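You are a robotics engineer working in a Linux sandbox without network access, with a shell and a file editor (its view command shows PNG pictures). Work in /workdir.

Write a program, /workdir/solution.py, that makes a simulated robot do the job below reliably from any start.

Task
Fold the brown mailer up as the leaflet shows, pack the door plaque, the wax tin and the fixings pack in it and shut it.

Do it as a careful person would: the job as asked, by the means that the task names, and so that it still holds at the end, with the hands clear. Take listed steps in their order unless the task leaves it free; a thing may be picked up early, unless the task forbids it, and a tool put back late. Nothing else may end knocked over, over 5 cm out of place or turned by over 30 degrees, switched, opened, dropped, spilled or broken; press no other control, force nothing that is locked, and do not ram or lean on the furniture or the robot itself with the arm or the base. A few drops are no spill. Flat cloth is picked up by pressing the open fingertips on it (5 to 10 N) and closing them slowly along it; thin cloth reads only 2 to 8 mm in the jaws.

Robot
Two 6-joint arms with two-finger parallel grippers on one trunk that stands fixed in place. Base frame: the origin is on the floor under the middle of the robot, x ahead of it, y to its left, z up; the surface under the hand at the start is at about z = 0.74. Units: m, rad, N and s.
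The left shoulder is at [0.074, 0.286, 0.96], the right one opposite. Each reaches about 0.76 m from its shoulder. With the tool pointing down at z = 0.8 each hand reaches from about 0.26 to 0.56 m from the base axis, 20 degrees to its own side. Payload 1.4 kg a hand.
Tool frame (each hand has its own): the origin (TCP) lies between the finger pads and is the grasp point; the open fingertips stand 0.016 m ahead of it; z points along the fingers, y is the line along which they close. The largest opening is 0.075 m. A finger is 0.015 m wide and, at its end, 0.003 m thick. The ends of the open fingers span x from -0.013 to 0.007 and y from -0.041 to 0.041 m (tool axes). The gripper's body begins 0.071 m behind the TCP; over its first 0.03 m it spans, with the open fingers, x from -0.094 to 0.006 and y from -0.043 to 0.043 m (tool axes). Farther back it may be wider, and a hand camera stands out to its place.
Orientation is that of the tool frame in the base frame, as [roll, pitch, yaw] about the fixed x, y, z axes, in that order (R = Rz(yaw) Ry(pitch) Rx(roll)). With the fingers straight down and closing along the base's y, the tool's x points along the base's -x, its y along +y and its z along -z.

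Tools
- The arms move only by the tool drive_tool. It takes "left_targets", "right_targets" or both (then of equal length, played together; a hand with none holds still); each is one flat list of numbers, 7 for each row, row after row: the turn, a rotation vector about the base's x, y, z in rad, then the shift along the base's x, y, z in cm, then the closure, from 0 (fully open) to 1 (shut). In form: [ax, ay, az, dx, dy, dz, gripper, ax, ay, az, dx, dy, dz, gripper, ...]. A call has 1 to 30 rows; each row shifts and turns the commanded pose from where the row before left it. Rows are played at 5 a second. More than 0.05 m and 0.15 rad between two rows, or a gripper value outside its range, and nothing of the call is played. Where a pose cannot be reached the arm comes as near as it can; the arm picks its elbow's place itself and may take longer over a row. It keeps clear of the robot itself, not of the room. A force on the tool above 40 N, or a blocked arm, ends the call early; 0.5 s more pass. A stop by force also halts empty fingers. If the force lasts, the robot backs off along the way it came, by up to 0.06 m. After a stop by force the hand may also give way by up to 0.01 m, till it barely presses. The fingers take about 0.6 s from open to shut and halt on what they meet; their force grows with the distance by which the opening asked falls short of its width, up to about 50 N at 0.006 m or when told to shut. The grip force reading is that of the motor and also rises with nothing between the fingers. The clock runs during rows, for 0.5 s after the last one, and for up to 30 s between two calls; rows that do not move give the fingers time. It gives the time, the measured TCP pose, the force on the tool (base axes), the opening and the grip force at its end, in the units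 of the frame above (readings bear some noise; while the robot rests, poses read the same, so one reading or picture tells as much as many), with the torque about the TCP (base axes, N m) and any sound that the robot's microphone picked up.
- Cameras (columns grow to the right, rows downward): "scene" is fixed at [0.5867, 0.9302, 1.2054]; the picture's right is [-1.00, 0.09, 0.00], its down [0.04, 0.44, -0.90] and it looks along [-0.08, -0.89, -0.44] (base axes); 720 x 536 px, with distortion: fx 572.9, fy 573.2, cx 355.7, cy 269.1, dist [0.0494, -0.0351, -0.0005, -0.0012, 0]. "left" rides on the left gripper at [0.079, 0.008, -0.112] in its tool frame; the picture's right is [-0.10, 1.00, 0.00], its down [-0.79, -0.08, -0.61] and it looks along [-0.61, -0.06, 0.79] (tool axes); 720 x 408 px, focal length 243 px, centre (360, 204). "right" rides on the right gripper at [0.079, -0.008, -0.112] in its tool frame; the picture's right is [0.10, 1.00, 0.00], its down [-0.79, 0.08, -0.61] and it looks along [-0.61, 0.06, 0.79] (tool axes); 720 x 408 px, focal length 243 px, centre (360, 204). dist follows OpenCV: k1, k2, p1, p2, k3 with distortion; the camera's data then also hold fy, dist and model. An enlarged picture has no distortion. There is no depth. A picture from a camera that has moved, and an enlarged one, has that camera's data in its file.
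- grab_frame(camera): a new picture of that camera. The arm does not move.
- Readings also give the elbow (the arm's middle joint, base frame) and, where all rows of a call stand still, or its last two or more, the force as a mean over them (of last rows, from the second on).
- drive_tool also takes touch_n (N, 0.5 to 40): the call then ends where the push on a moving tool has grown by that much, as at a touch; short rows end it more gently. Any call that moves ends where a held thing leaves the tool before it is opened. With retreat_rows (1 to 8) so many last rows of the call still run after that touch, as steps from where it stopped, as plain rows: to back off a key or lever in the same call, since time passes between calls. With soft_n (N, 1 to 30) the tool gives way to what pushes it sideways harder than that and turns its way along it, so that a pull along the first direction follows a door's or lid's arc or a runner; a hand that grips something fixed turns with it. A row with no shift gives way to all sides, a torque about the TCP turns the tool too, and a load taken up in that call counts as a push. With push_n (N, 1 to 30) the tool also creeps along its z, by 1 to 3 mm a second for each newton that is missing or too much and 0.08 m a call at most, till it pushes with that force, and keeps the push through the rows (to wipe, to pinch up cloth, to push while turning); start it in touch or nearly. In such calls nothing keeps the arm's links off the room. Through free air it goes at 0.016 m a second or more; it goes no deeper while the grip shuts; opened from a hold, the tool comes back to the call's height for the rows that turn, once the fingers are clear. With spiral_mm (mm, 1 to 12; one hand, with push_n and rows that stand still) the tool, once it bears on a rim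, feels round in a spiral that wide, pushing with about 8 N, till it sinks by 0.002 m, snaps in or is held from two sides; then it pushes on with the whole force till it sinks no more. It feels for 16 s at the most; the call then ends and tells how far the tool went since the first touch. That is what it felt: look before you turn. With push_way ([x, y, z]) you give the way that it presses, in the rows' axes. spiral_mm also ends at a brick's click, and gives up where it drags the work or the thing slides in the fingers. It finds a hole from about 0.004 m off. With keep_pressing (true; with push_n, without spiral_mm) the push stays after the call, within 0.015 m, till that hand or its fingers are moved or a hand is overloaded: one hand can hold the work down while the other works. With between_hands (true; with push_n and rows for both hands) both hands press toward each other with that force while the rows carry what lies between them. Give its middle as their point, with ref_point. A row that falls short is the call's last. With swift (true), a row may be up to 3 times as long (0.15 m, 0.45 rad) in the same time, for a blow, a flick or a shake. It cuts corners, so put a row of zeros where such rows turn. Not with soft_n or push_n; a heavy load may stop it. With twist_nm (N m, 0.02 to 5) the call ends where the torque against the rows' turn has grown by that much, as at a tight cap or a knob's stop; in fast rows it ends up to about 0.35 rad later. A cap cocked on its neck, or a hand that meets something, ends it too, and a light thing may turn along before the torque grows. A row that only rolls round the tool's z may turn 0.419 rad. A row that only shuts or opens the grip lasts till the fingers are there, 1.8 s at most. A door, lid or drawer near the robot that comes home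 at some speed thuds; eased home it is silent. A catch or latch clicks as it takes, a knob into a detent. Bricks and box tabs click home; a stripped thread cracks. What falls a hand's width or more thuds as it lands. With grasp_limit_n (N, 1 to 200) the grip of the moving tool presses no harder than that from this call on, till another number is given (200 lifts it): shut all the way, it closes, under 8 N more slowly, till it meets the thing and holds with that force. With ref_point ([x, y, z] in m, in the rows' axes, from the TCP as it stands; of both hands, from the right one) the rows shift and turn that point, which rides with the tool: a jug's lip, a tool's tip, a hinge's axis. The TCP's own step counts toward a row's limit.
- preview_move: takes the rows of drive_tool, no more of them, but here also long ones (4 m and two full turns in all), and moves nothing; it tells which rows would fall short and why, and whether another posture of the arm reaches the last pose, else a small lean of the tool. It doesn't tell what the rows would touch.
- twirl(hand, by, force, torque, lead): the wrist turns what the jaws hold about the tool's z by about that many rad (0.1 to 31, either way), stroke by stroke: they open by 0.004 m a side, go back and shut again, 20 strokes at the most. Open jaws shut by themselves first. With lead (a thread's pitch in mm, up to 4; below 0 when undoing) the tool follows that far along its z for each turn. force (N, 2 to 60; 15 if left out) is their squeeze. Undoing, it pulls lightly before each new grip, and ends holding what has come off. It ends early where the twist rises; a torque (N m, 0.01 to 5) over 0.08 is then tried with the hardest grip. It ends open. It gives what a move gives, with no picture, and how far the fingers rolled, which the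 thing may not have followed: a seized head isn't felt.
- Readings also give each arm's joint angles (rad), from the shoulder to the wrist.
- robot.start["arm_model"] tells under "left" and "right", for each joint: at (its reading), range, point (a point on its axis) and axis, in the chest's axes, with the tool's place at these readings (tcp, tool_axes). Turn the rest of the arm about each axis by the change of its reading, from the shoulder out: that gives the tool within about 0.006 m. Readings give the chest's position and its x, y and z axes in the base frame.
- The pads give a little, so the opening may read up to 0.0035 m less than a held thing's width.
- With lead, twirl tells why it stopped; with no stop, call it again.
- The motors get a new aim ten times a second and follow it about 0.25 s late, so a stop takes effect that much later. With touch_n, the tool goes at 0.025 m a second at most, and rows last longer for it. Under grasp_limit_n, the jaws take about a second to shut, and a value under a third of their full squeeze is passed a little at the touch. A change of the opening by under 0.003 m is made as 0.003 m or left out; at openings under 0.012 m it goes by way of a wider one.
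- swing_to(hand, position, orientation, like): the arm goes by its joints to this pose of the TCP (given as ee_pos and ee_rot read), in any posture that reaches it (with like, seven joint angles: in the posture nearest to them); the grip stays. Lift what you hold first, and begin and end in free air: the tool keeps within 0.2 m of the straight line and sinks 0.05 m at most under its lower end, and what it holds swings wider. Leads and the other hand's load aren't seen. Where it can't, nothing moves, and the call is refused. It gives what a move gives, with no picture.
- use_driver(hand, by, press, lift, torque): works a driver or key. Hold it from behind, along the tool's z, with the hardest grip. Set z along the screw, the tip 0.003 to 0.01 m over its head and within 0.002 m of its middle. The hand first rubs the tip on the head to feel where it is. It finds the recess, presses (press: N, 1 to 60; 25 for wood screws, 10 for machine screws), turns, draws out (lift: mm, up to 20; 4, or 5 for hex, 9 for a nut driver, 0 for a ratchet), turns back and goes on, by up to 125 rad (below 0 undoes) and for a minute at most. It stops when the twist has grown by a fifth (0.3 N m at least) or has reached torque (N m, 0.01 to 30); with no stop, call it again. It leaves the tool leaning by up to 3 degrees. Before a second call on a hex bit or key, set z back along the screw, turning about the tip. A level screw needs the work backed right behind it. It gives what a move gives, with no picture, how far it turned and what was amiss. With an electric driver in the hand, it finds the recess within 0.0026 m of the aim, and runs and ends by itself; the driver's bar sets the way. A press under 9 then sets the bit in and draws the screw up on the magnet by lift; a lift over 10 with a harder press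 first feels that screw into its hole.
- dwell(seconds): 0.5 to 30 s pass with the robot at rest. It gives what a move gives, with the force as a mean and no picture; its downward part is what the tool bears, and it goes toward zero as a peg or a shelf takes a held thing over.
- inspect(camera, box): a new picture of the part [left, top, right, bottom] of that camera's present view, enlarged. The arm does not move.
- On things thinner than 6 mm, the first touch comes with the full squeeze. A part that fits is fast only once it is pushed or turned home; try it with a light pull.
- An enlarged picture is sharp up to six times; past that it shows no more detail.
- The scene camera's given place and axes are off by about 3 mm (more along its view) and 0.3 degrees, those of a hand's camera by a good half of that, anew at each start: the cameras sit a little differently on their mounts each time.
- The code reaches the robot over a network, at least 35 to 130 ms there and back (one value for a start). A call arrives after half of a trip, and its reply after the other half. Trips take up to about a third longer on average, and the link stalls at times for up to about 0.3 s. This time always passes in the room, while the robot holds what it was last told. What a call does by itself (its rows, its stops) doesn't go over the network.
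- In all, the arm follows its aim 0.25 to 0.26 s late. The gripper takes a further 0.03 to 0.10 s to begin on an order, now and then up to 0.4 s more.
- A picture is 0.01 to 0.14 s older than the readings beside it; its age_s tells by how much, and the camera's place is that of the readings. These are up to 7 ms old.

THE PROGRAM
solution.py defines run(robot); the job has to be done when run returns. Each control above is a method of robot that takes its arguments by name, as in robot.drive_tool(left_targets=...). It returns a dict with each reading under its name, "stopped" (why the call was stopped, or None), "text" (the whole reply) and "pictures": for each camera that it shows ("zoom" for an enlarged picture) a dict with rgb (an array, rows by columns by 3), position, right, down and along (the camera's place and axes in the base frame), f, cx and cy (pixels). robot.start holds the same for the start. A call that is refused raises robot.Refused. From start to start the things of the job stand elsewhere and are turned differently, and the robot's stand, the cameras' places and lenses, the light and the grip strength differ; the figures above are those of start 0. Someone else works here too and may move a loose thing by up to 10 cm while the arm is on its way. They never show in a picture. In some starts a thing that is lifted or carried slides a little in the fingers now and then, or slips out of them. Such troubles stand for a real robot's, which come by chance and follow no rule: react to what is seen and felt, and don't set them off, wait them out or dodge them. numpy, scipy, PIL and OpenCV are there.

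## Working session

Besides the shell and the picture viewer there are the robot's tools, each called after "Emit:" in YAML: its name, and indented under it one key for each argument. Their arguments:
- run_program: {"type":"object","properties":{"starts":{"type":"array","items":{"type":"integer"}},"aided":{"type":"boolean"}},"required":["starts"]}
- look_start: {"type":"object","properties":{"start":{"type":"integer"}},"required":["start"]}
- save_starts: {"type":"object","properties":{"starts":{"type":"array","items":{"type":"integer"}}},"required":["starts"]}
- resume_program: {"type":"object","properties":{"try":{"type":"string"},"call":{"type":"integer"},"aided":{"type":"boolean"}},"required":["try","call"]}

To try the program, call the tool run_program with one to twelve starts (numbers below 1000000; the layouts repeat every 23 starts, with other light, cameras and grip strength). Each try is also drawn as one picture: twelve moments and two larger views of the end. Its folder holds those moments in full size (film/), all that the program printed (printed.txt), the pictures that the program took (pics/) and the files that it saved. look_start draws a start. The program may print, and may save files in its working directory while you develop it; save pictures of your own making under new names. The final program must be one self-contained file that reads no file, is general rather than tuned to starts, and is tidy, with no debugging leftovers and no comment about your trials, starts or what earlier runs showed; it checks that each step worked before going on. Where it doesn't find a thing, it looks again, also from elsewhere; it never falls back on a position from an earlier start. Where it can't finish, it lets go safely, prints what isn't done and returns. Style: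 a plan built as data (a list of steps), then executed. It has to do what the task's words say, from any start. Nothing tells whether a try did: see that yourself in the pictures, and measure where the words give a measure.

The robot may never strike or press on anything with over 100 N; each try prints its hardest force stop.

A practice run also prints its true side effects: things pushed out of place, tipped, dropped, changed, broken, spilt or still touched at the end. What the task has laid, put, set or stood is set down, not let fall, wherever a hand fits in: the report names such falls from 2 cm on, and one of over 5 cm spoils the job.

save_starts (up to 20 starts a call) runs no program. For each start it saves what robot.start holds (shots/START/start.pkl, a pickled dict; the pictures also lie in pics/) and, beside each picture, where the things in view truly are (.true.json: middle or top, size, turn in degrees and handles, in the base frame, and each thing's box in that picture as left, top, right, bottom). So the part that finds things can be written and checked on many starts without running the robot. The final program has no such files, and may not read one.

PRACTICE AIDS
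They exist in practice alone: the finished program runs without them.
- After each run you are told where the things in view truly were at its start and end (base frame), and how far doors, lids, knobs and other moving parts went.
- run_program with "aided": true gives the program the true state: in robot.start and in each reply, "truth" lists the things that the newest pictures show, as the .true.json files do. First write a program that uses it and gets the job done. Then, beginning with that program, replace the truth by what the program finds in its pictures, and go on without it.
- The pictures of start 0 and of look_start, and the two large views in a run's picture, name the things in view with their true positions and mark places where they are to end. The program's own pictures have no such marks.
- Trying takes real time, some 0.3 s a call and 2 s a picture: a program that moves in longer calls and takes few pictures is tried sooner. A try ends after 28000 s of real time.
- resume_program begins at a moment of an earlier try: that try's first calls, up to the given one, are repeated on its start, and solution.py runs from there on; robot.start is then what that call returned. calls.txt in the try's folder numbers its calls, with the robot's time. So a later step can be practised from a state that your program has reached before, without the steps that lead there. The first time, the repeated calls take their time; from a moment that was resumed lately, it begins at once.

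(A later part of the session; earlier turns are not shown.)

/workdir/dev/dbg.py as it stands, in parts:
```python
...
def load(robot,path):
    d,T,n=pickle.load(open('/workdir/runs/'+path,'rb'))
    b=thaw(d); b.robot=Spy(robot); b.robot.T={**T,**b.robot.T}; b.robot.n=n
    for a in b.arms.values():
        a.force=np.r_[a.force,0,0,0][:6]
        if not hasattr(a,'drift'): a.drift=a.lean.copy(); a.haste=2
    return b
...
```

```bash
cd /workdir && for s in 31; do echo "=== $s"; cut -c1-190 runs/082_start$s/log.txt | tail -32; done; echo; echo "=== 36"; grep -n "" runs/082_start36/log.txt | cut -c1-200 | sed -n '/== sides/,$p' | head -70
```

```text
=== 31
#326 t560 up L[-115,-37,128] e[3,-4,-1] F[-1,1,-1] R[45,-71,54] e[1,-1,-1] F[1,0,8] gap2.5/39N | front=86 RFE=82 RBE=74 RO=38 RT=1 LFE=89 LBE=88 LO=84 LT=7 LI=6 | 393,146,-89.7  
#330 t563 free L[-248,-35,83] e[0,1,0] F[1,-1,0] | front=86 back=75 RFE=81 RBE=74 RO=38 RT=1 RI=1 LFE=86 LO=45 LT=1 LI=1 | 393,146,-89.7  
SAVED 330
#333 t571 drawn L[-53,65,245] e[-3,2,-1] F[0,2,1] | front=86 back=89 lid=7 tuck=1 RFE=81 RBE=85 RO=36 RT=1 RI=1 | 393,146,-90.0  
#336 t573 free L[-50,163,282] e[1,2,3] F[1,-4,-2] | front=86 back=88 lid=2 tuck=1 RFE=81 RBE=83 RO=36 RT=1 RI=1 LFE=86 | 393,146,-90.0  
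SAVED 336
SAVED 336
== rolls
#339 t582 upright L[-131,6,111] e[5,-5,-1] F[-1,2,-1] gap56.0/0N | front=86 RFE=81 RBE=81 RO=36 RT=1 LFE=90 LBE=90 LO=90 LT=4 LI=3 | 393,146,-89.7  
#340 t585 82 L[-89,-3,78] e[-2,-8,-5] F[1,1,3] gap56.0/0N | front=86 back=86 RFE=81 RBE=81 RO=36 LFE=90 LBE=90 LO=90 LT=80 LI=12 | 393,146,-89.7  
#341 t587 32 L[-95,9,29] e[0,-1,0] F[1,-1,2] gap32.2/1N | front=86 back=86 RFE=81 RBE=81 RO=36 LFE=90 LBE=90 LO=90 LT=99 LI=56 | 393,146,-89.7  
#343 t591 shut L[-102,9,29] e[4,0,1] F[-2,-3,5] gap16.4/37N | front=86 back=86 RFE=80 RBE=81 RO=36 LFE=90 LBE=90 LO=90 LT=76 LI=95 | 394,145,-90.3  
#346 t595 shut L[-106,11,26] e[0,2,-2] F[0,1,-3] gap8.5/50N | front=86 back=86 RFE=80 RBE=81 RO=36 LFE=90 LBE=90 LO=90 LT=70 LI=110 | 394,145,-90.3  
   !#348 heard: click, click ['heard'] None
#349 t600 palm L[-107,8,14] e[-1,-1,1] F[0,1,13] gap9.4/5N | front=86 back=86 RFE=80 RBE=81 RO=36 LFE=90 LBE=90 LO=90 LT=81 LI=99 | 394,145,-90.0  
#355 t604 free R[45,-70,101] e[-1,0,-2] F[0,0,0] gap37.6/0N | front=88 back=87 RFE=82 RBE=81 RO=34 LFE=90 LBE=90 LO=90 LT=81 LI=99 | 389,147,-89.7 tilt1 
#358 t616 upright R[131,11,116] e[-6,-1,4] F[3,-2,0] gap55.6/0N | RFE=90 RBE=90 RO=90 RT=4 RI=3 LFE=90 LBE=90 LO=90 LT=81 LI=99 | 389,148,-90.3 tilt1 
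#359 t619 82 R[87,3,76] e[-4,-4,-7] F[1,0,1] gap55.6/0N | RFE=89 RBE=89 RO=87 RT=83 RI=13 LFE=90 LBE=90 LO=90 LT=81 LI=99 | 387,151,-90.0 tilt1 
#360 t621 32 R[95,12,30] e[-5,0,1] F[-2,0,0] gap31.9/1N | front=88 RFE=90 RBE=90 RO=90 RT=99 RI=55 LFE=90 LBE=90 LO=90 LT=81 LI=99 | 386,152,-89.5 tilt1 
#362 t624 shut R[103,13,33] e[-11,2,5] F[1,-2,3] gap16.0/51N | RFE=90 RBE=90 RO=89 RT=78 RI=93 LFE=90 LBE=90 LO=90 LT=81 LI=99 | 387,156,-89.2  
#365 t628 shut R[107,13,27] e[-6,4,-1] F[-2,0,-1] gap8.5/59N | RT=72 RI=109 | 388,154,-89.2 tilt1 
   !#367 heard: click, click ['heard'] None
#368 t634 palm R[104,9,9] e[-6,-3,-4] F[-1,-1,16] gap9.4/5N | back=88 | 387,152,-89.5 tilt1 
#373 t639 free R[109,-37,98] e[0,0,-2] F[0,0,0] gap40.3/0N |  | 387,150,-90.3  
#379 t646 free L[-106,-39,99] e[-1,1,-1] F[0,2,0] gap40.0/0N | front=89 back=89 lid=1 tuck=1 | 387,150,-90.0  
SAVED 381
== packing
grasp door plaque 93 28 6.0 [ 0.   0.8  1.5  0.9  1.1 -1.6]
#391 t660 board R[384,87,20] e[0,0,1] F[2,-1,5] gap72.2/0N |  | 387,150,-90.0  
#393 t664 grasp R[384,85,23] e[0,-2,0] F[0,0,1] gap50.2/11N |  | 387,150,-90.0  
   !#395 right hand out of reach, approached as far as the arm can: row 16 (row 16: the arm is stretched; short by 0.009 m and 0.035 rad) ['right hand out of reach, approached as far as the 
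TROUBLE a pose was out of reach

=== 36
65:== sides
66:#293 t515 grasp L[-45,-71,57] e[-1,9,2] F[0,-1,1] gap2.8/33N | front=84 back=75 RFE=74 RBE=71 LFE=86 LBE=78 | 397,309,-88.2 tilt1 
67:#294 t516 there L[-48,-69,55] e[-1,0,0] F[0,-2,0] gap2.8/33N | front=87 back=75 RFE=74 RBE=71 LFE=86 LBE=78 | 385,348,-87.3  
68:#298 t526 under R[240,-35,10] e[0,-1,1] F[1,-1,1] L[-45,-65,104] e[-2,-1,-1] F[-1,-1,-2] gap2.8/33N | front=66 back=75 RFE=74 RBE=71 LFE=86 LBE=78 | 389,352,-87.1 tilt21 
69:#299 t528 down R[238,-29,16] e[1,-1,-2] F[0,0,-2] L[-47,-69,54] e[-2,-2,0] F[0,0,8] gap2.8/33N | front=87 back=75 RFE=74 RBE=71 RO=10 RT=5 RI=4 LFE=86 LBE=78 | 383,350,-86.8  
70:#301 t538 up R[115,-32,134] e[-2,-2,4] F[3,-1,-1] L[-47,-70,54] e[-2,-2,0] F[1,0,11] gap2.8/33N | front=87 back=73 RFE=89 RBE=87 RO=82 RT=7 RI=6 LFE=86 LBE=78 | 384,350,-86.6  
71:#305 t542 free R[247,-32,78] e[0,-1,-6] F[-1,1,0] | front=87 back=73 RFE=83 RBE=71 RO=43 RT=1 RI=1 LFE=86 LBE=78 | 384,350,-86.6  
72:#308 t549 there L[-45,-71,55] e[-4,0,1] F[0,-2,0] gap2.8/33N | front=86 back=74 RFE=81 RO=40 LFE=86 LBE=78 | 386,149,-90.0 tilt1 
73:#312 t552 free L[-43,-71,103] e[-1,2,-1] F[0,0,-1] gap37.8/0N | front=78 back=74 RFE=74 RBE=71 LFE=86 LBE=78 | 386,148,-90.0  
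74:SAVED 313
75:#319 t565 grasp R[46,-72,58] e[-3,7,3] F[2,-1,1] gap2.8/33N | front=82 back=74 RFE=77 RBE=71 RO=38 RT=1 RI=1 LFE=86 | 396,151,-90.3 tilt1 
76:#323 t575 under L[-235,-39,6] e[1,-4,-3] F[-1,2,-1] R[47,-66,100] e[0,-1,-5] F[-1,0,0] gap2.8/33N | front=69 RFE=74 RBE=71 RO=38 RT=1 RI=1 LFE=86 LBE=78 LO=1 | 391,150,-90.0 tilt18 
77:#324 t576 down L[-237,-37,17] e[1,-3,-2] F[-2,1,-1] R[45,-73,53] e[2,1,-2] F[0,-1,10] gap2.8/33N | front=86 back=74 RFE=81 RBE=71 RO=37 RT=1 RI=1 LFE=86 LO=10 LT=5 LI=4 | 390,146,-90.0  
78:#326 t587 up L[-116,-36,131] e[3,-1,1] F[-2,2,1] R[45,-72,53] e[2,1,-2] F[0,0,8] gap2.8/33N | front=86 RFE=81 RBE=71 RO=37 RT=1 LFE=89 LBE=87 LO=82 LT=7 LI=6 | 390,145,-90.5  
79:#330 t590 free L[-251,-36,83] e[-1,0,0] F[1,-1,0] | front=86 back=74 RFE=81 RBE=71 RO=37 RT=1 RI=1 LFE=86 LO=44 LT=1 LI=1 | 390,145,-90.5  
80:SAVED 330
81:#333 t598 drawn L[-50,70,246] e[-1,4,0] F[-1,2,2] | front=88 back=86 lid=8 tuck=1 RFE=78 RBE=73 RO=21 RT=1 LFE=86 | 390,145,-90.0 tilt2 
82:#336 t600 free L[-48,163,277] e[1,0,-1] F[-1,-3,-2] | front=86 back=86 lid=2 tuck=1 RFE=75 RBE=73 RO=22 RT=1 RI=1 LFE=86 | 390,145,-90.0  
83:SAVED 336
84:SAVED 336
85:== rolls
86:#339 t610 upright L[-130,5,112] e[5,-5,-1] F[-2,1,0] gap55.8/0N | front=86 RFE=75 RBE=71 RO=24 RT=1 LFE=90 LBE=90 LO=90 LT=4 LI=3 | 390,146,-90.3  
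87:#340 t612 82 L[-87,-3,77] e[-2,-7,-6] F[-2,0,4] gap55.8/0N | front=86 back=83 RFE=75 RBE=71 RO=24 LFE=90 LBE=90 LO=90 LT=63 LI=31 | 390,146,-90.3  
88:#341 t615 32 L[-95,7,29] e[0,-2,0] F[2,-1,3] gap31.9/1N | front=86 back=84 RFE=76 RBE=71 RO=25 LFE=90 LBE=90 LO=90 LT=74 LI=82 | 390,145,-90.5  
89:#343 t618 shut L[-106,6,28] e[0,-1,0] F[0,-1,4] gap8.4/52N | front=86 back=84 RFE=76 RBE=71 RO=25 LFE=90 LBE=90 LO=90 LT=68 LI=112 | 391,144,-91.1  
90:#346 t624 palm L[-107,6,13] e[0,-1,0] F[0,2,14] gap9.3/5N | front=86 back=84 RFE=76 RBE=72 RO=25 LFE=90 LBE=90 LO=90 LT=76 LI=104 | 391,144,-91.1  
91:#347 t626 palm L[-107,7,13] e[0,-1,0] F[0,2,14] gap9.3/5N | front=86 back=84 RFE=76 RBE=72 RO=25 LFE=90 LBE=90 LO=90 LT=77 LI=103 | 391,144,-90.8  
92:#348 t629 palm L[-106,7,13] e[0,-1,0] F[1,1,15] gap9.3/6N | front=86 back=84 RFE=76 RBE=72 RO=25 LFE=90 LBE=90 LO=90 LT=78 LI=102 | 391,144,-90.8  
93:#351 t633 shut L[-106,6,25] e[0,-1,-3] F[0,-1,0] gap8.4/54N | front=86 back=84 RFE=76 RBE=72 RO=25 LFE=90 LBE=90 LO=90 LT=78 LI=103 | 391,144,-90.8  
94:   !#354 heard: click, click ['heard'] None
95:#354 t639 palm L[-106,5,13] e[0,-3,0] F[0,1,15] gap9.3/4N | front=86 back=85 RFE=75 RBE=72 RO=23 LFE=90 LBE=90 LO=90 LT=80 LI=100 | 391,144,-90.8  
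96:#360 t643 free R[46,-71,100] e[1,1,-4] F[1,1,-1] gap37.8/0N | front=89 back=88 RFE=74 RBE=71 RO=13 LFE=90 LBE=90 LO=90 LT=80 LI=101 | 389,146,-89.7 tilt3 
97:#364 t658 upright R[146,16,112] e[2,3,0] F[4,-1,-2] gap55.8/1N | RFE=76 RBE=74 RO=28 RT=49 RI=14 LFE=90 LBE=90 LO=90 LT=80 LI=101 | 387,154,-90.0 tilt2 
98:#365 t661 82 R[112,5,79] e[17,-1,-4] F[4,1,4] gap55.8/1N | RFE=86 RBE=86 RO=59 RT=42 RI=7 LFE=90 LBE=90 LO=90 LT=80 LI=101 | 387,155,-89.7 tilt2 
99:   !#366 stopped in row 10 (right hand): the held thing left the tool; the commanded pose is now the measured one [] stopped in row 10 (right hand): the held thing left the tool; the commanded pose
100:#367 t665 32 R[152,11,23] e[39,0,-6] F[4,0,2] gap31.9/0N | front=87 RFE=55 RBE=55 RO=3 RT=106 RI=5 LFE=90 LBE=90 LO=90 LT=80 LI=101 | 386,164,-88.9 tilt2 
101:#369 t668 shut R[170,11,24] e[40,0,-4] F[4,1,2] gap2.2/54N | front=87 RFE=59 RBE=57 RO=2 RT=100 LFE=90 LBE=90 LO=90 LT=80 LI=101 | 386,171,-88.9 tilt2 
102:#372 t674 palm R[170,9,15] e[40,-2,2] F[5,0,19] gap3.4/4N | front=87 RFE=59 RBE=57 RO=2 RT=100 LFE=90 LBE=90 LO=90 LT=79 LI=101 | 386,171,-88.9 tilt2 
103:#373 t677 palm R[170,8,15] e[40,-3,2] F[4,-1,20] gap3.4/4N | front=87 RFE=59 RBE=57 RO=2 RT=100 LFE=90 LBE=90 LO=90 LT=79 LI=101 | 386,171,-88.9 tilt2 
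104:#374 t679 palm R[169,9,15] e[39,-2,2] F[5,-1,20] gap3.4/4N | front=87 RFE=59 RBE=57 RO=2 RT=100 LFE=90 LBE=90 LO=90 LT=79 LI=101 | 386,171,-88.9 tilt2 
105:#377 t684 shut R[170,10,21] e[39,-1,-7] F[4,0,1] gap2.2/54N | front=87 RFE=59 RBE=57 RO=2 RT=99 LFE=90 LBE=90 LO=90 LT=79 LI=101 | 386,172,-88.9 tilt2 
106:#380 t689 palm R[169,8,15] e[38,-3,2] F[5,0,20] gap3.4/6N | front=87 RFE=59 RBE=57 RO=2 RT=100 LFE=90 LBE=90 LO=90 LT=79 LI=101 | 386,172,-88.9 tilt2 
107:#381 t692 palm R[169,8,15] e[38,-3,2] F[4,1,21] gap3.4/7N | front=87 RFE=59 RBE=57 RO=2 RT=100 LFE=90 LBE=90 LO=90 LT=79 LI=101 | 386,172,-88.9 tilt2 
108:#382 t694 palm R[169,8,15] e[38,-3,2] F[5,1,21] gap3.4/6N | front=87 RFE=59 RBE=57 RO=2 RT=100 LFE=90 LBE=90 LO=90 LT=79 LI=101 | 386,172,-88.9 tilt2 
109:#385 t698 shut R[170,10,21] e[38,-1,-7] F[4,1,0] gap2.2/54N | front=87 RFE=59 RBE=57 RO=2 RT=98 LFE=90 LBE=90 LO=90 LT=79 LI=101 | 386,173,-88.9 tilt2 
110:#388 t704 palm R[170,7,14] e[38,-4,1] F[6,0,24] gap3.1/7N | front=87 RFE=59 RBE=57 RO=2 RT=98 LFE=90 LBE=90 LO=90 LT=79 LI=101 | 386,173,-88.9 tilt2 
111:#389 t706 palm R[170,7,14] e[38,-4,1] F[6,0,21] gap3.1/8N | front=87 RFE=59 RBE=57 RO=2 RT=98 LFE=90 LBE=90 LO=90 LT=79 LI=101 | 386,173,-88.9 tilt2 
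112:#390 t709 palm R[170,7,14] e[38,-4,1] F[5,1,22] gap3.1/8N | front=87 RFE=59 RBE=57 RO=2 RT=98 LFE=90 LBE=90 LO=90 LT=79 LI=101 | 386,173,-88.9 tilt2 
113:#393 t714 shut R[170,10,21] e[38,-1,-7] F[6,0,0] gap2.2/54N | front=87 RFE=59 RBE=57 RO=2 RT=98 LFE=90 LBE=90 LO=90 LT=79 LI=101 | 386,173,-88.9 tilt2 
114:#396 t719 palm R[170,7,13] e[38,-4,0] F[4,1,24] gap3.1/6N | front=87 RFE=59 RBE=57 RO=2 RT=98 LFE=90 LBE=90 LO=90 LT=79 LI=101 | 386,173,-89.2 tilt2 
115:#397 t721 palm R[170,7,13] e[38,-4,0] F[4,0,22] gap3.1/5N | front=87 RFE=59 RBE=57 RO=2 RT=98 LFE=90 LBE=90 LO=90 LT=79 LI=101 | 386,173,-89.2 tilt2 
116:#398 t724 palm R[170,7,13] e[38,-4,0] F[4,1,24] gap3.1/6N | front=87 RFE=59 RBE=57 RO=2 RT=98 LFE=90 LBE=90 LO=90 LT=79 LI=101 | 386,173,-89.2 tilt2 
117:#401 t728 shut R[171,11,21] e[38,-1,-7] F[6,1,1] gap2.2/54N | front=87 RFE=59 RBE=57 RO=2 RT=99 LFE=90 LBE=90 LO=90 LT=79 LI=101 | 386,174,-89.2 tilt2 
118:#404 t734 palm R[170,6,14] e[37,-5,1] F[5,1,24] gap3.1/6N | front=87 RFE=59 RBE=57 RO=2 RT=98 LFE=90 LBE=90 LO=90 LT=79 LI=101 | 386,174,-88.9 tilt2 
119:#405 t736 palm R[170,6,14] e[37,-5,1] F[4,0,24] gap3.1/5N | front=87 RFE=59 RBE=57 RO=2 RT=98 LFE=90 LBE=90 LO=90 LT=79 LI=101 | 386,174,-88.9 tilt2 
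120:#406 t739 palm R[170,6,14] e[37,-5,1] F[4,0,24] gap3.1/6N | front=87 RFE=59 RBE=57 RO=2 RT=98 LFE=90 LBE=90 LO=90 LT=79 LI=101 | 386,174,-88.9 tilt2 
121:TROUBLE the right tabs do not click
```

```bash
cd /workdir && ls runs/082_start36/ | head -100 | tr '\n' ' '; ls runs/082_start36/film | tr '\n' ' '; python3 - <<'P'
import pickle,cv2,numpy as np
ims=[]
for n in (330,336,360):
    import glob
    f=sorted(glob.glob('runs/082_start36/look*.pkl'),key=lambda f:abs(int(f[-8:-4])-n))[0]
    d=pickle.load(open(f,'rb'));print(f,d['tag'],list(d['pics']))
    im=cv2.imdecode(d['pics']['zoom']['jpg'],1)[:,:,::-1];print(im.shape)
    s=660/im.shape[1];im=cv2.resize(im,None,fx=s,fy=s);o=np.zeros((520,660,3),'u1');o[:min(520,im.shape[0])]=im[:520];ims.append(o)
cv2.imwrite('v/a.jpg',np.hstack(ims))
P
```

```text
calls.txt film film.png log.txt look0001.pkl look0064.pkl look0074.pkl look0081.pkl look0091.pkl look0098.pkl look0106.pkl look0115.pkl look0123.pkl look0143.pkl look0155.pkl look0174.pkl look0189.pkl look0210.pkl look0223.pkl look0243.pkl look0254.pkl look0275.pkl look0286.pkl look0305.pkl look0312.pkl look0330.pkl look0336.pkl look0360.pkl pics printed.txt rec.pkl solution.py state123.pkl state143.pkl state155.pkl state174.pkl state189.pkl state210.pkl state223.pkl state224.pkl state243.pkl state254.pkl state255.pkl state275.pkl state286.pkl state287.pkl state305.pkl state312.pkl state313.pkl state330.pkl state336.pkl state360.pkl 00_0s.png 01_24s.png 02_61s.png 03_89s.png 04_116s.png 05_167s.png 06_210s.png 07_299s.png 08_377s.png 09_487s.png 10_674s.png 11_740s.png runs/082_start36/look0330.pkl raise_side ['zoom', 'left', 'right']
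(540, 720, 3)
runs/082_start36/look0336.pkl right_back ['zoom', 'right']
(540, 720, 3)
runs/082_start36/look0360.pkl drop_front ['zoom', 'left', 'right']
(540, 720, 3)
```

View /workdir/v/a.jpg

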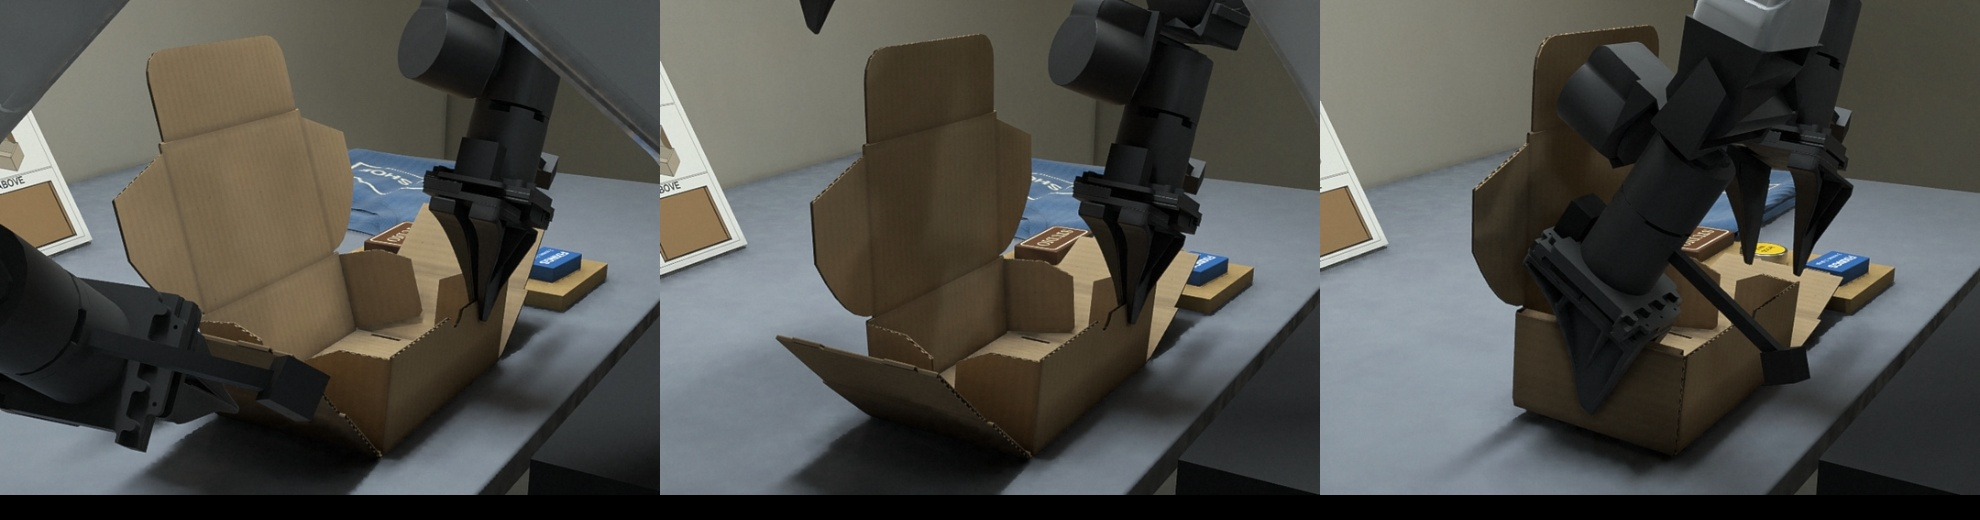

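```bash
cd /workdir && for s in 30 31 36; do echo "=== $s"; sed -n '/== walls/,/== sides/p' runs/082_start$s/log.txt | grep -v SAVED | grep -E " (top|held|free|reared|grasp|end) " | sed -E 's/ F\[[^]]*\]//g; s/ t[0-9]+//' | cut -c1-150; done; head -5 runs/082_start3[016]/log.txt | cut -c1-160
```

```text
=== 30
#157 held L[-55,264,114] e[-17,-14,-5] gap75.0/1N R[40,-24,-6] e[1,-8,-9] | lid=29 tuck=9 | 402,181,-20.0  
#161 free L[-31,331,88] e[3,2,4] gap74.8/0N | lid=8 | 402,181,-20.0  
#172 free L[-108,233,181] e[-1,-1,-2] | back=45 lid=12 tuck=1 | 403,182,-21.0  
#185 top L[-6,10,36] e[-6,-3,1] | back=148 lid=-11 tuck=-2 RBE=-32 LBE=-32 | 403,182,-21.0  
#186 held L[-6,8,34] e[-5,-4,-1] R[34,-54,-6] e[-5,-5,-9] | back=151 lid=-14 tuck=-3 RBE=-44 LBE=-44 | 404,182,-21.0  
#192 free L[-10,128,104] e[1,0,1] | back=89 tuck=-1 RBE=-22 LBE=-22 | 404,182,-21.0  
#201 grasp L[-6,70,245] e[-1,1,-3] gap2.5/23N R[37,-90,-4] e[-3,-5,-7] | back=88 tuck=1 RBE=-22 | 404,182,-21.0  
#203 reared L[-5,-99,277] e[0,-2,-2] gap2.5/23N R[38,-75,-3] e[-2,-4,-6] | front=39 back=89 RBE=-22 RO=1 | 399,169,-21.0 tilt39 
#209 free L[-2,69,298] e[1,0,-1] gap45.4/0N R[37,-138,40] e[-2,-1,-3] | front=19 back=87 tuck=1 | 404,184,-20.0  
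#223 top R[53,-34,40] e[0,0,-1] | front=130 back=87 RBE=-22 LBE=-22 | 407,187,-18.3  
#224 held L[-44,6,1] e[-2,1,-1] R[51,-35,39] e[-1,-1,-3] | front=129 back=87 RBE=-22 LBE=-22 | 407,187,-18.3  
#230 free R[46,-142,79] e[-2,0,-3] | front=76 back=87 tuck=1 LBE=-22 | 407,187,-18.0  
#238 grasp L[-71,-71,54] e[-2,4,0] gap2.7/36N | front=85 back=86 tuck=1 LBE=-22 | 408,193,-18.0  
#243 free L[-72,-72,104] e[0,2,0] gap37.6/0N | front=76 back=78 lid=-1 tuck=1 LBE=-21 | 387,308,-88.0  
#260 top L[-72,27,18] e[7,-3,-1] | front=76 back=81 RBE=-21 LBE=133 | 387,309,-88.2  
#264 free L[-142,21,47] e[0,1,-2] | front=76 RBE=-21 LBE=78 | 387,309,-88.2  
#271 top L[-73,-35,20] e[7,-6,1] | front=72 back=81 RBE=-21 LFE=145 LBE=78 | 387,309,-88.1  
#275 free L[-149,-35,43] e[-1,2,0] | front=72 back=81 RBE=-21 LFE=85 LBE=78 | 387,309,-88.1  
#292 top R[75,34,27] e[-4,4,8] | front=72 back=76 RBE=132 LFE=85 LBE=78 | 387,309,-88.1  
#296 free R[150,25,37] e[0,-1,-4] | front=72 back=75 RBE=77 LFE=85 LBE=78 | 387,309,-88.1  
#304 top R[75,-37,23] e[-5,-8,3] | front=72 back=75 RFE=131 RBE=77 LFE=85 LBE=78 | 387,309,-88.1  
#308 free R[151,-27,40] e[0,-1,-3] | front=67 back=75 RFE=77 RBE=77 LFE=85 LBE=78 | 387,309,-88.1  
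#309 end | front=67 lid=-1 RFE=77 RBE=77 LFE=85 LBE=78 | 387,309,-88.1  
=== 31
#136 held L[-60,264,109] e[1,2,-10] gap75.1/0N R[35,-31,-9] e[-5,-7,-11] | lid=29 tuck=9 | 406,189,-27.0  
#140 free L[-65,311,81] e[-3,-2,-2] gap75.1/0N | lid=10 tuck=1 | 406,189,-27.0  MISS 22
#150 free L[-108,232,184] e[0,-1,0] | back=45 lid=13 tuck=1 | 408,190,-28.0  
#165 top L[-5,9,36] e[-5,-4,2] | back=148 lid=-11 tuck=-2 RBE=-31 LBE=-31 | 408,190,-27.7  MISS 35
#166 held L[-5,7,34] e[-5,-6,-1] R[33,-59,-11] e[-7,-11,-14] | back=151 lid=-14 tuck=-2 RBE=-43 LBE=-43 | 408,190,-27.7  
#172 free L[-11,128,102] e[0,0,0] | back=89 tuck=-1 RBE=-21 LBE=-21 | 408,189,-28.0  MISS 7
#180 grasp L[-6,73,243] e[-1,2,-4] gap2.5/17N R[36,-91,-7] e[-4,-6,-10] | back=88 RBE=-21 | 408,189,-28.0  
#182 reared L[-7,-98,277] e[-2,0,-2] gap2.5/17N R[36,-76,-7] e[-3,-5,-9] | front=39 back=88 RBE=-21 RO=1 | 403,176,-29.0 tilt39 
#188 free L[-3,72,301] e[2,0,2] gap44.6/0N R[36,-140,37] e[-1,-4,-5] | front=19 back=87 tuck=1 | 409,189,-26.9  
#203 top R[57,-27,42] e[2,2,1] | front=132 back=87 RBE=-21 LBE=-21 | 409,189,-26.9  
#204 held L[-44,5,1] e[-4,-3,-2] R[57,-29,42] e[2,1,0] | front=132 back=87 RBE=-21 LBE=-21 | 409,189,-26.9  
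#210 free R[56,-137,78] e[1,-1,-4] | front=77 back=87 tuck=1 LBE=-21 | 409,189,-27.0  
#218 grasp L[-70,-71,55] e[0,4,0] gap2.7/39N | front=85 back=86 tuck=1 LBE=-21 | 411,195,-26.0  
#223 free L[-70,-65,103] e[1,2,0] gap37.6/0N | front=77 back=80 tuck=1 LBE=-21 | 381,310,-87.0  
#239 top L[-75,28,19] e[5,-1,0] | front=77 back=82 RBE=-21 LBE=134 | 381,310,-87.3  
#243 free L[-142,19,45] e[2,0,-4] gap1.1/0N | front=77 RBE=-21 LBE=78 | 381,310,-87.3  
#250 top L[-75,-36,18] e[5,-7,-2] | front=73 back=81 RBE=-21 LFE=146 LBE=78 | 381,310,-87.1  
#254 free L[-149,-36,42] e[0,0,-1] | front=73 back=81 RBE=-21 LFE=86 LBE=78 | 381,310,-87.1  
#270 top R[74,32,28] e[-6,3,8] | front=73 back=77 RBE=129 LFE=86 LBE=78 | 381,310,-87.1  
#274 free R[149,26,38] e[-1,0,-3] | front=73 back=74 RBE=74 LFE=86 LBE=78 | 381,310,-87.1  
#282 top R[74,-36,24] e[-5,-7,4] | front=73 back=74 RFE=130 RBE=74 LFE=86 LBE=78 | 381,310,-87.1  
#286 free R[151,-23,39] e[1,2,-4] | front=73 back=74 RFE=76 RBE=74 LFE=86 LBE=78 | 381,310,-87.1  
#287 end | front=73 back=74 RFE=76 RBE=74 LFE=86 LBE=78 | 381,310,-87.0  
=== 36
#139 held L[-57,268,107] e[-6,0,-12] gap75.0/0N R[34,-31,-12] e[-6,-10,-14] | back=4 lid=23 tuck=8 | 403,185,-24.0  
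#143 free L[-53,320,79] e[-3,1,-4] gap75.0/0N | lid=7 tuck=1 | 403,185,-24.0  MISS 15
#155 free L[-112,232,183] e[-1,0,-1] | back=47 lid=9 tuck=1 | 404,185,-26.0  
#167 top L[-5,9,36] e[-5,-4,2] | back=148 lid=-10 tuck=-2 RBE=-31 LBE=-31 | 404,185,-25.7  MISS 3
#168 held L[-5,8,34] e[-5,-5,0] R[33,-57,-13] e[-6,-9,-16] | back=150 lid=-12 tuck=-3 RBE=-40 LBE=-40 | 404,185,-25.7  
#174 free L[-12,129,99] e[-2,-1,-3] | back=89 tuck=-1 RBE=-20 LBE=-20 | 403,183,-26.0  MISS 4
#181 grasp L[-5,73,246] e[0,1,-1] gap2.5/22N R[35,-93,-10] e[-5,-8,-13] | back=88 RBE=-20 | 403,183,-26.0  
#183 reared L[-5,-98,280] e[0,-3,0] gap2.5/22N R[36,-78,-10] e[-4,-7,-13] | front=39 back=88 RBE=-20 | 397,170,-26.0 tilt39 
#189 free L[-3,71,299] e[0,0,0] gap45.3/0N R[36,-142,38] e[-3,-3,-4] | front=19 back=88 tuck=1 | 404,187,-25.0  
#203 top R[56,-27,43] e[1,3,2] | front=131 back=88 RBE=-20 LBE=-20 | 404,187,-24.6  
#204 held L[-44,8,0] e[-4,0,-2] R[56,-27,43] e[1,3,1] | front=131 back=88 RBE=-20 LBE=-20 | 404,187,-24.6  
#210 free R[53,-137,79] e[-2,-1,-4] | front=77 back=88 tuck=1 LBE=-20 | 404,187,-25.0  
#218 grasp L[-71,-71,53] e[-1,5,-2] gap2.8/33N | front=85 back=87 tuck=1 LBE=-20 | 406,195,-24.0  
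#223 free L[-72,-71,104] e[0,2,1] gap37.8/0N | front=77 back=85 tuck=1 LBE=-20 | 386,308,-88.0  
#239 top L[-74,29,19] e[5,0,0] | front=77 back=82 RBE=-20 LBE=133 | 386,308,-87.9  
#243 free L[-143,19,44] e[0,0,-3] | front=77 RBE=-20 LBE=78 | 386,308,-87.9  
#250 top L[-73,-35,21] e[7,-6,1] | front=73 back=82 RBE=-20 LFE=147 LBE=78 | 386,308,-87.9  
#254 free L[-151,-35,43] e[-2,2,0] | front=73 back=82 RBE=-20 LFE=86 LBE=78 | 386,308,-87.9  
#271 top R[77,34,28] e[-3,5,8] | front=73 back=77 RBE=124 LFE=86 LBE=78 | 386,308,-87.9  
#275 free R[151,23,32] e[1,-3,-8] | front=73 back=75 RBE=71 LFE=86 LBE=78 | 386,308,-87.9  
#282 top R[76,-37,23] e[-4,-7,4] | front=72 back=75 RFE=127 RBE=71 LFE=86 LBE=78 | 386,308,-87.9  
#286 free R[152,-25,38] e[2,0,-5] | front=72 back=75 RFE=74 RBE=71 LFE=86 LBE=78 | 386,308,-87.9  
#287 end | front=72 RFE=74 RBE=71 LFE=86 LBE=78 | 386,308,-87.9  
==> runs/082_start30/log.txt <==
left [ -3.  -6.   1.  26. -16. -32.   8.  -1.  -2.   8. -11.   2.   2.  -0.  -1.  -1.   2.   0.]
right [  7.  -3.  -3. -27.  24.  52.  -6.  -4.  -2.  -4.  -9.   4.   0.   1.   3.   1.   3.  -0.]
== <lambda>
#70 t82 dragged L[-40,32,2] e[2,2,0] F[2,-1,13] |  | 335,247,-105.5  MISS 5
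#78 t91 dragged L[-31,29,2] e[2,-1,0] F[1,-1,12] |  | 349,283,-105.8  

==> runs/082_start31/log.txt <==
left [  4.  -7.   4. -21.  26.  32.  -3.  -1.   0.   4.  -6.  -2.   2.   0.  -0.   1.   1.  -0.]
right [ -4.  -9.  -9.  46. -11.  16.   9.  -2.  -7.  -7.  -2.  -2.  -1.  -1.  -0.   1.  -1.   0.]
== <lambda>
#69 t77 dragged L[-23,36,1] e[6,1,0] F[2,1,12] |  | 355,245,-61.2  MISS 44
#79 t88 dragged L[-23,30,1] e[8,-2,0] F[0,0,11] |  | 352,286,-61.7  

==> runs/082_start36/log.txt <==
left [ -4. -12.  -1. -25. -25. -26.  -5.  -0.  -2.   9.  -2.   3.   1.   1.   0.   2.   2.  -0.]
right [  6.   4. -65. 100.  47.  -0.   6.  -1.  -8.  -4.   2.   4.   2.   3.   2.   1.  -1.  -1.]
== <lambda>
#72 t84 dragged L[-23,35,1] e[2,3,0] F[1,0,12] |  | 345,295,-63.1  MISS 52
#79 t95 dragged L[-115,237,4] e[8,10,3] F[2,2,7] |  | 308,294,-46.0  
```

```bash
cd /workdir && cat dev/off.py; ls runs/081_start20/pics | head; ls shots/0 shots/0/pics; python3 -c "
import pickle
s=pickle.load(open('shots/0/start.pkl','rb'));print([k for k in s]);print({k:v for k,v in s['pictures']['scene'].items() if k!='rgb'})
d=pickle.load(open('runs/082_start36/look0330.pkl','rb'));print({k:v for k,v in d['pics']['zoom'].items() if k!='jpg'});print({k:v for k,v in d['pics']['left'].items() if k!='jpg'})"
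```

```text
# offline clearance tools
exec(open('/workdir/dev/geom.py').read()); exec(open('/workdir/dev/model.py').read())
def sd_poly(P,poly):
    a=np.array(poly,float); b=np.roll(a,-1,0); e=b-a; w=P[:,None]-a
    t=np.clip((w*e).sum(2)/(e*e).sum(1),0,1); d=np.linalg.norm(w-t[...,None]*e,axis=2).min(1)
    ins=(((a[:,1]>P[:,None,1])!=(b[:,1]>P[:,None,1]))&(P[:,None,0]<a[:,0]+e[:,0]*w[...,1]/np.where(e[:,1]==0,1e-9,e[:,1]))).sum(1)%2==1
    return np.where(ins,-d,d)
def panel_d(S,m,p):
    r,t=m.frame(p); L=(S[:,:3]-t)@r*1000; d=np.maximum(sd_poly(L[:,:2],PANELS[p][3]),0)
    return np.hypot(d,np.maximum(abs(L[:,2])-1.5,0))-S[:,3]*1000
def clear(h,q,gap,m,touch=(),low=9):
    S,nf=spheres(ARMS[h],q,gap); tip,R=ARMS[h].pose(q)[:2]; hh=-((S[:,:3]-tip)@R[:,2])*1000; hh[nf:]=999
    out={}
    for p in PANELS:
        d=panel_d(S,m,p); out[p]=(d+np.clip(45-hh,0,45)*.28).min() if p in touch else d.min()
    out['table']=((S[:,2]-S[:,3]-TABLE)*1000)[hh>20].min()
    out['BODY']=sd_box(S,[-.3,-.5,.806],[.161,.5,.863])[:-9].min()*1000
    return S,out
def margin(h,q): a=ARMS[h]; return np.minimum(q-a.low,a.high-q)
def pose_report(m,tag,**hands):
    "hands: h=(tip,R,gap,touch)"
    SS=[];txt=[tag.ljust(14)]
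    for h,(tip,R,gap,touch) in hands.items():
        q,miss=ARMS[h].reach(tip,R); S,o=clear(h,q,gap,m,touch); SS.append(S)
        mg=margin(h,q); w=sorted(o.items(),key=lambda x:x[1])
        txt.append(f"{h[0].upper()}:"+(f" MISS{miss*1000:.0f}" if miss>.0015 else '')+f" q{np.round(q,1).tolist()}".replace(', ',',')+(f" lim{mg.argmin()}:{mg.min():.2f}" if mg.min()<.2 else '')+' '+' '.join(f"{k.replace(' ','_')}={v:.0f}" for k,v in w if v<(25 if k=='BODY' else 12) and not(k in touch and v>2)))
    if len(SS)==2: txt.append(f"arms={dist_ss(*SS).min()*1000:.0f}")
    print(' | '.join(txt))
def lean(az,el):
    "direction the fingers point: azimuth from +u toward +v, and degrees below the horizontal"
    az,el=np.radians([az,el]); return np.array([np.cos(az)*np.cos(el),np.sin(az)*np.cos(el),-np.sin(el)])
def aim_of(az,el,roll):
    "box-frame tool axes; roll 0 = camera side down (toward the way the hand leans from)"
    z=lean(az,el); x=lean(az,el+90); return turn(z*np.radians(roll))@frame(z,x)
def score(h,states,ori,others=None,verbose=False):
    sc=[];q=None
    for i,(m,tip,gap,touch) in enumerate(states):
        R=m.axes@aim_of(*(ori(i) if callable(ori) else ori))
        q,miss=ARMS[h].reach(tip,R) if q is None else ARMS[h].solve(tip,R,q)
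        if miss>.02: return -100-miss*1000
        S,o=clear(h,q,gap,m,touch); o['BODY']-=12; o['table']+=8
        o['joint']=margin(h,q).min()*60+3-miss*4000; o['elbow']=(q[2]-.35)*60
        if others is not None and others[i] is not None: o['arm']=dist_ss(S,others[i]).min()*1000-18
        sc+=list(o.values())
        if verbose: print('   ',i,np.round(q,1),{k:round(v) for k,v in sorted(o.items(),key=lambda x:x[1])[:4] if v<20})
    sc=np.array(sc); return -4*np.log(np.exp(-np.clip(sc,-150,99)/4).sum()+np.exp(-25/4))
def body_of(h,m,tip,ori,gap=0): return spheres(ARMS[h],ARMS[h].reach(tip,m.axes@aim_of(*ori))[0],gap)[0]
def search(h,states,others=None,az=(-180,180),el=(10,90),roll=(-180,180),n=150,keep=2,seed=0):
    rg=np.random.default_rng(seed); lo,hi=np.array([az,el,roll],float).T
    C=sorted([(score(h,states,o,others),tuple(o)) for o in rg.uniform(lo,hi,(n,3))],reverse=True)[:keep]
    out=[]
    for s,o in C:
        o=np.array(o)
        for sg in np.geomspace(18,4,45):
            o2=np.clip(o+rg.normal(0,sg,3)*[1,.6,1.3],lo,hi); s2=score(h,states,o2,others)
            if s2>s: s,o=s2,o2
        out.append((round(s,1),np.round(o).astype(int).tolist()))
    out.sort(reverse=True); print(h,out); score(h,states,out[0][1],others,True); return out[0][1]
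def seq_report(h,states,others=None,show=True):
    "states: (mailer,tip,R,gap,touch) followed continuously"
    q=None; worst=(99,)
    for i,(m,tip,R,gap,touch) in enumerate(states):
        q,miss=ARMS[h].reach(tip,R) if q is None else ARMS[h].solve(tip,R,q,60)
        S,o=clear(h,q,gap,m,touch); o['BODY']-=12; mg=margin(h,q); o[f'joint{mg.argmin()}']=mg.min()*60+3-miss*4000; o['elbow']=(q[2]-.35)*60
        if others is not None: o['arm']=dist_ss(S,others).min()*1000-18
        w=sorted(o.items(),key=lambda x:x[1]); worst=min(worst,(round(w[0][1]),w[0][0],i))
        if show: print('   ',i,np.round(q,1),{k:round(v) for k,v in w[:4] if v<20})
    return worst
def grasp_R(m,panel,inward,lam,flip=1):
    "tool in the panel's plane, pointing along inward turned by lam about w"
    z=turn(UP*np.radians(lam))@np.array([*inward,0.]); return m.frame(panel)[0]@frame(z,flip*np.cross(z,UP))
def cmd_q(h,tip,R,F=(0,0,0),M=(0,0,0)):
    a=ARMS[h]; q=a.reach(tip,R)[0]; t,_,P,A=a.pose(q); return q+(np.cross(A,t-P)@np.array(F,float)+A@np.array(M,float))/STIFFNESS
def cmd_gap(l,r,gl=0,gr=0): return round(dist_ss(spheres(ARMS['left'],l,gl)[0],spheres(ARMS['right'],r,gr)[0]).min()*1000)
def sc(h,st,H):
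    q=None;S_=[]
    for m,tip,R,gap,touch in st:
        q,miss=ARMS[h].reach(tip,R) if q is None else ARMS[h].solve(tip,R,q,60)
        if miss>.02: return -100-miss*1000
        S,o=clear(h,q,gap,m,touch); o['BODY']-=12; o['table']+=5; o['j']=margin(h,q).min()*60+3-miss*4000; o['elbow']=(q[2]-.35)*60
        if H is not None: o['arm']=dist_ss(S[::2],H[::2]).min()*1000-25
        S_+=list(o.values())
    return -4*np.log(np.exp(-np.clip(S_,-150,99)/4).sum()+np.exp(-25/4))
def opt(f,x0,sig,n=60,seed=0):
    rg=np.random.default_rng(seed); best=max([(f(np.array(x,float)),i) for i,x in enumerate(x0)]); s,x=best[0],np.array(x0[best[1]],float)
    for g in np.geomspace(1,.25,n):
        y=x+rg.normal(0,1,x.shape)*sig*g; t=f(y)
        if t>s: s,x=t,y
    return round(s,1),np.round(x).astype(int).tolist()
548_zoom.json
548_zoom.png
shots/0:
pics
start.pkl

shots/0/pics:
000_left.json
000_left.png
000_left.true.json
000_right.json
000_right.png
000_right.true.json
000_scene.json
000_scene.png
000_scene.true.json
['stopped', 'text', 'clock', 'left_ee_pos', 'left_ee_rot', 'left_force', 'left_torque', 'left_finger_gap', 'left_grasp_force', 'left_joint angles', 'left_elbow', 'right_ee_pos', 'right_ee_rot', 'right_force', 'right_torque', 'right_finger_gap', 'right_grasp_force', 'right_joint angles', 'right_elbow', 'chest position', 'chest axes', 'pictures', 'arm_model']
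{'position': array([0.5867, 0.9302, 1.2054]), 'right': array([-0.9957,  0.0928,  0.    ]), 'down': array([ 0.0407,  0.4369, -0.8986]), 'along': array([-0.0834, -0.8947, -0.4388]), 'f': 572.9, 'cx': 355.7, 'cy': 269.1, 'fy': 573.2, 'dist': array([ 0.0494, -0.0351, -0.0005, -0.0012,  0.    ]), 'model': 'radial', 'age_s': 0.03}
{'position': array([0.0154, 0.8885, 1.0868]), 'right': array([-0.8446, -0.5355,  0.    ]), 'down': array([-0.1569,  0.2475, -0.9561]), 'along': array([ 0.512 , -0.8075, -0.2931]), 'f': 1231.5, 'cx': 287.7, 'cy': 301.1, 'age_s': 0.111}
{'position': array([0.2611, 0.4879, 0.9013]), 'right': array([-0.0417,  0.5742, -0.8176]), 'down': array([0.7331, 0.5737, 0.3655]), 'along': array([ 0.6789, -0.5841, -0.4448]), 'f': 242.9, 'cx': 360.0, 'cy': 204.0, 'age_s': 0.109}
```

```bash
cd /workdir
python3 - <<'P'
import pickle,cv2,numpy as np,glob
ims=[]
for f in sorted(glob.glob('runs/082_start30/look*.pkl'))[-20:]:
    d=pickle.load(open(f,'rb'))
    im=cv2.imdecode(d['pics']['zoom']['jpg'],1)[:,:,::-1]
    s=min(400/im.shape[1],300/im.shape[0]);im=cv2.resize(im,None,fx=s,fy=s,interpolation=cv2.INTER_AREA);o=np.zeros((300,400,3),'u1');o[:im.shape[0],:im.shape[1]]=im[:300,:400]
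    cv2.putText(o,f[-8:-4]+d['tag'],(3,14),0,.5,(0,0,255),1);ims.append(o)
cv2.imwrite('v/a.jpg',np.vstack([np.hstack(ims[i:i+5]) for i in range(0,20,5)]))
for i in range(23):
    s=pickle.load(open(f'shots/{i}/start.pkl','rb'))['pictures']['scene'];print(i,np.round(s['position'],2),end='; ')
P
```

```text
0 [0.59 0.93 1.21]; 1 [0.09 0.94 1.16]; 2 [-0.02  1.    1.14]; 3 [ 0.22 -1.27  1.12]; 4 [0.29 0.9  1.25]; 5 [0.4  0.84 1.23]; 6 [0.05 0.86 1.09]; 7 [ 0.14 -0.81  1.05]; 8 [0.16 0.9  1.08]; 9 [ 0.32 -0.99  1.05]; 10 [0.36 0.98 1.12]; 11 [0.06 0.95 1.2 ]; 12 [-0.02  1.19  1.34]; 13 [0.3  0.99 1.11]; 14 [0.22 0.87 1.23]; 15 [0.19 0.83 1.27]; 16 [0.29 0.99 1.23]; 17 [-0.16  0.75  1.15]; 18 [-0.09  0.82  1.23]; 19 [-0.02  1.34  1.32]; 20 [0.36 0.93 1.09]; 21 [0.21 1.19 1.38]; 22 [0.08 1.38 1.25]; 
```

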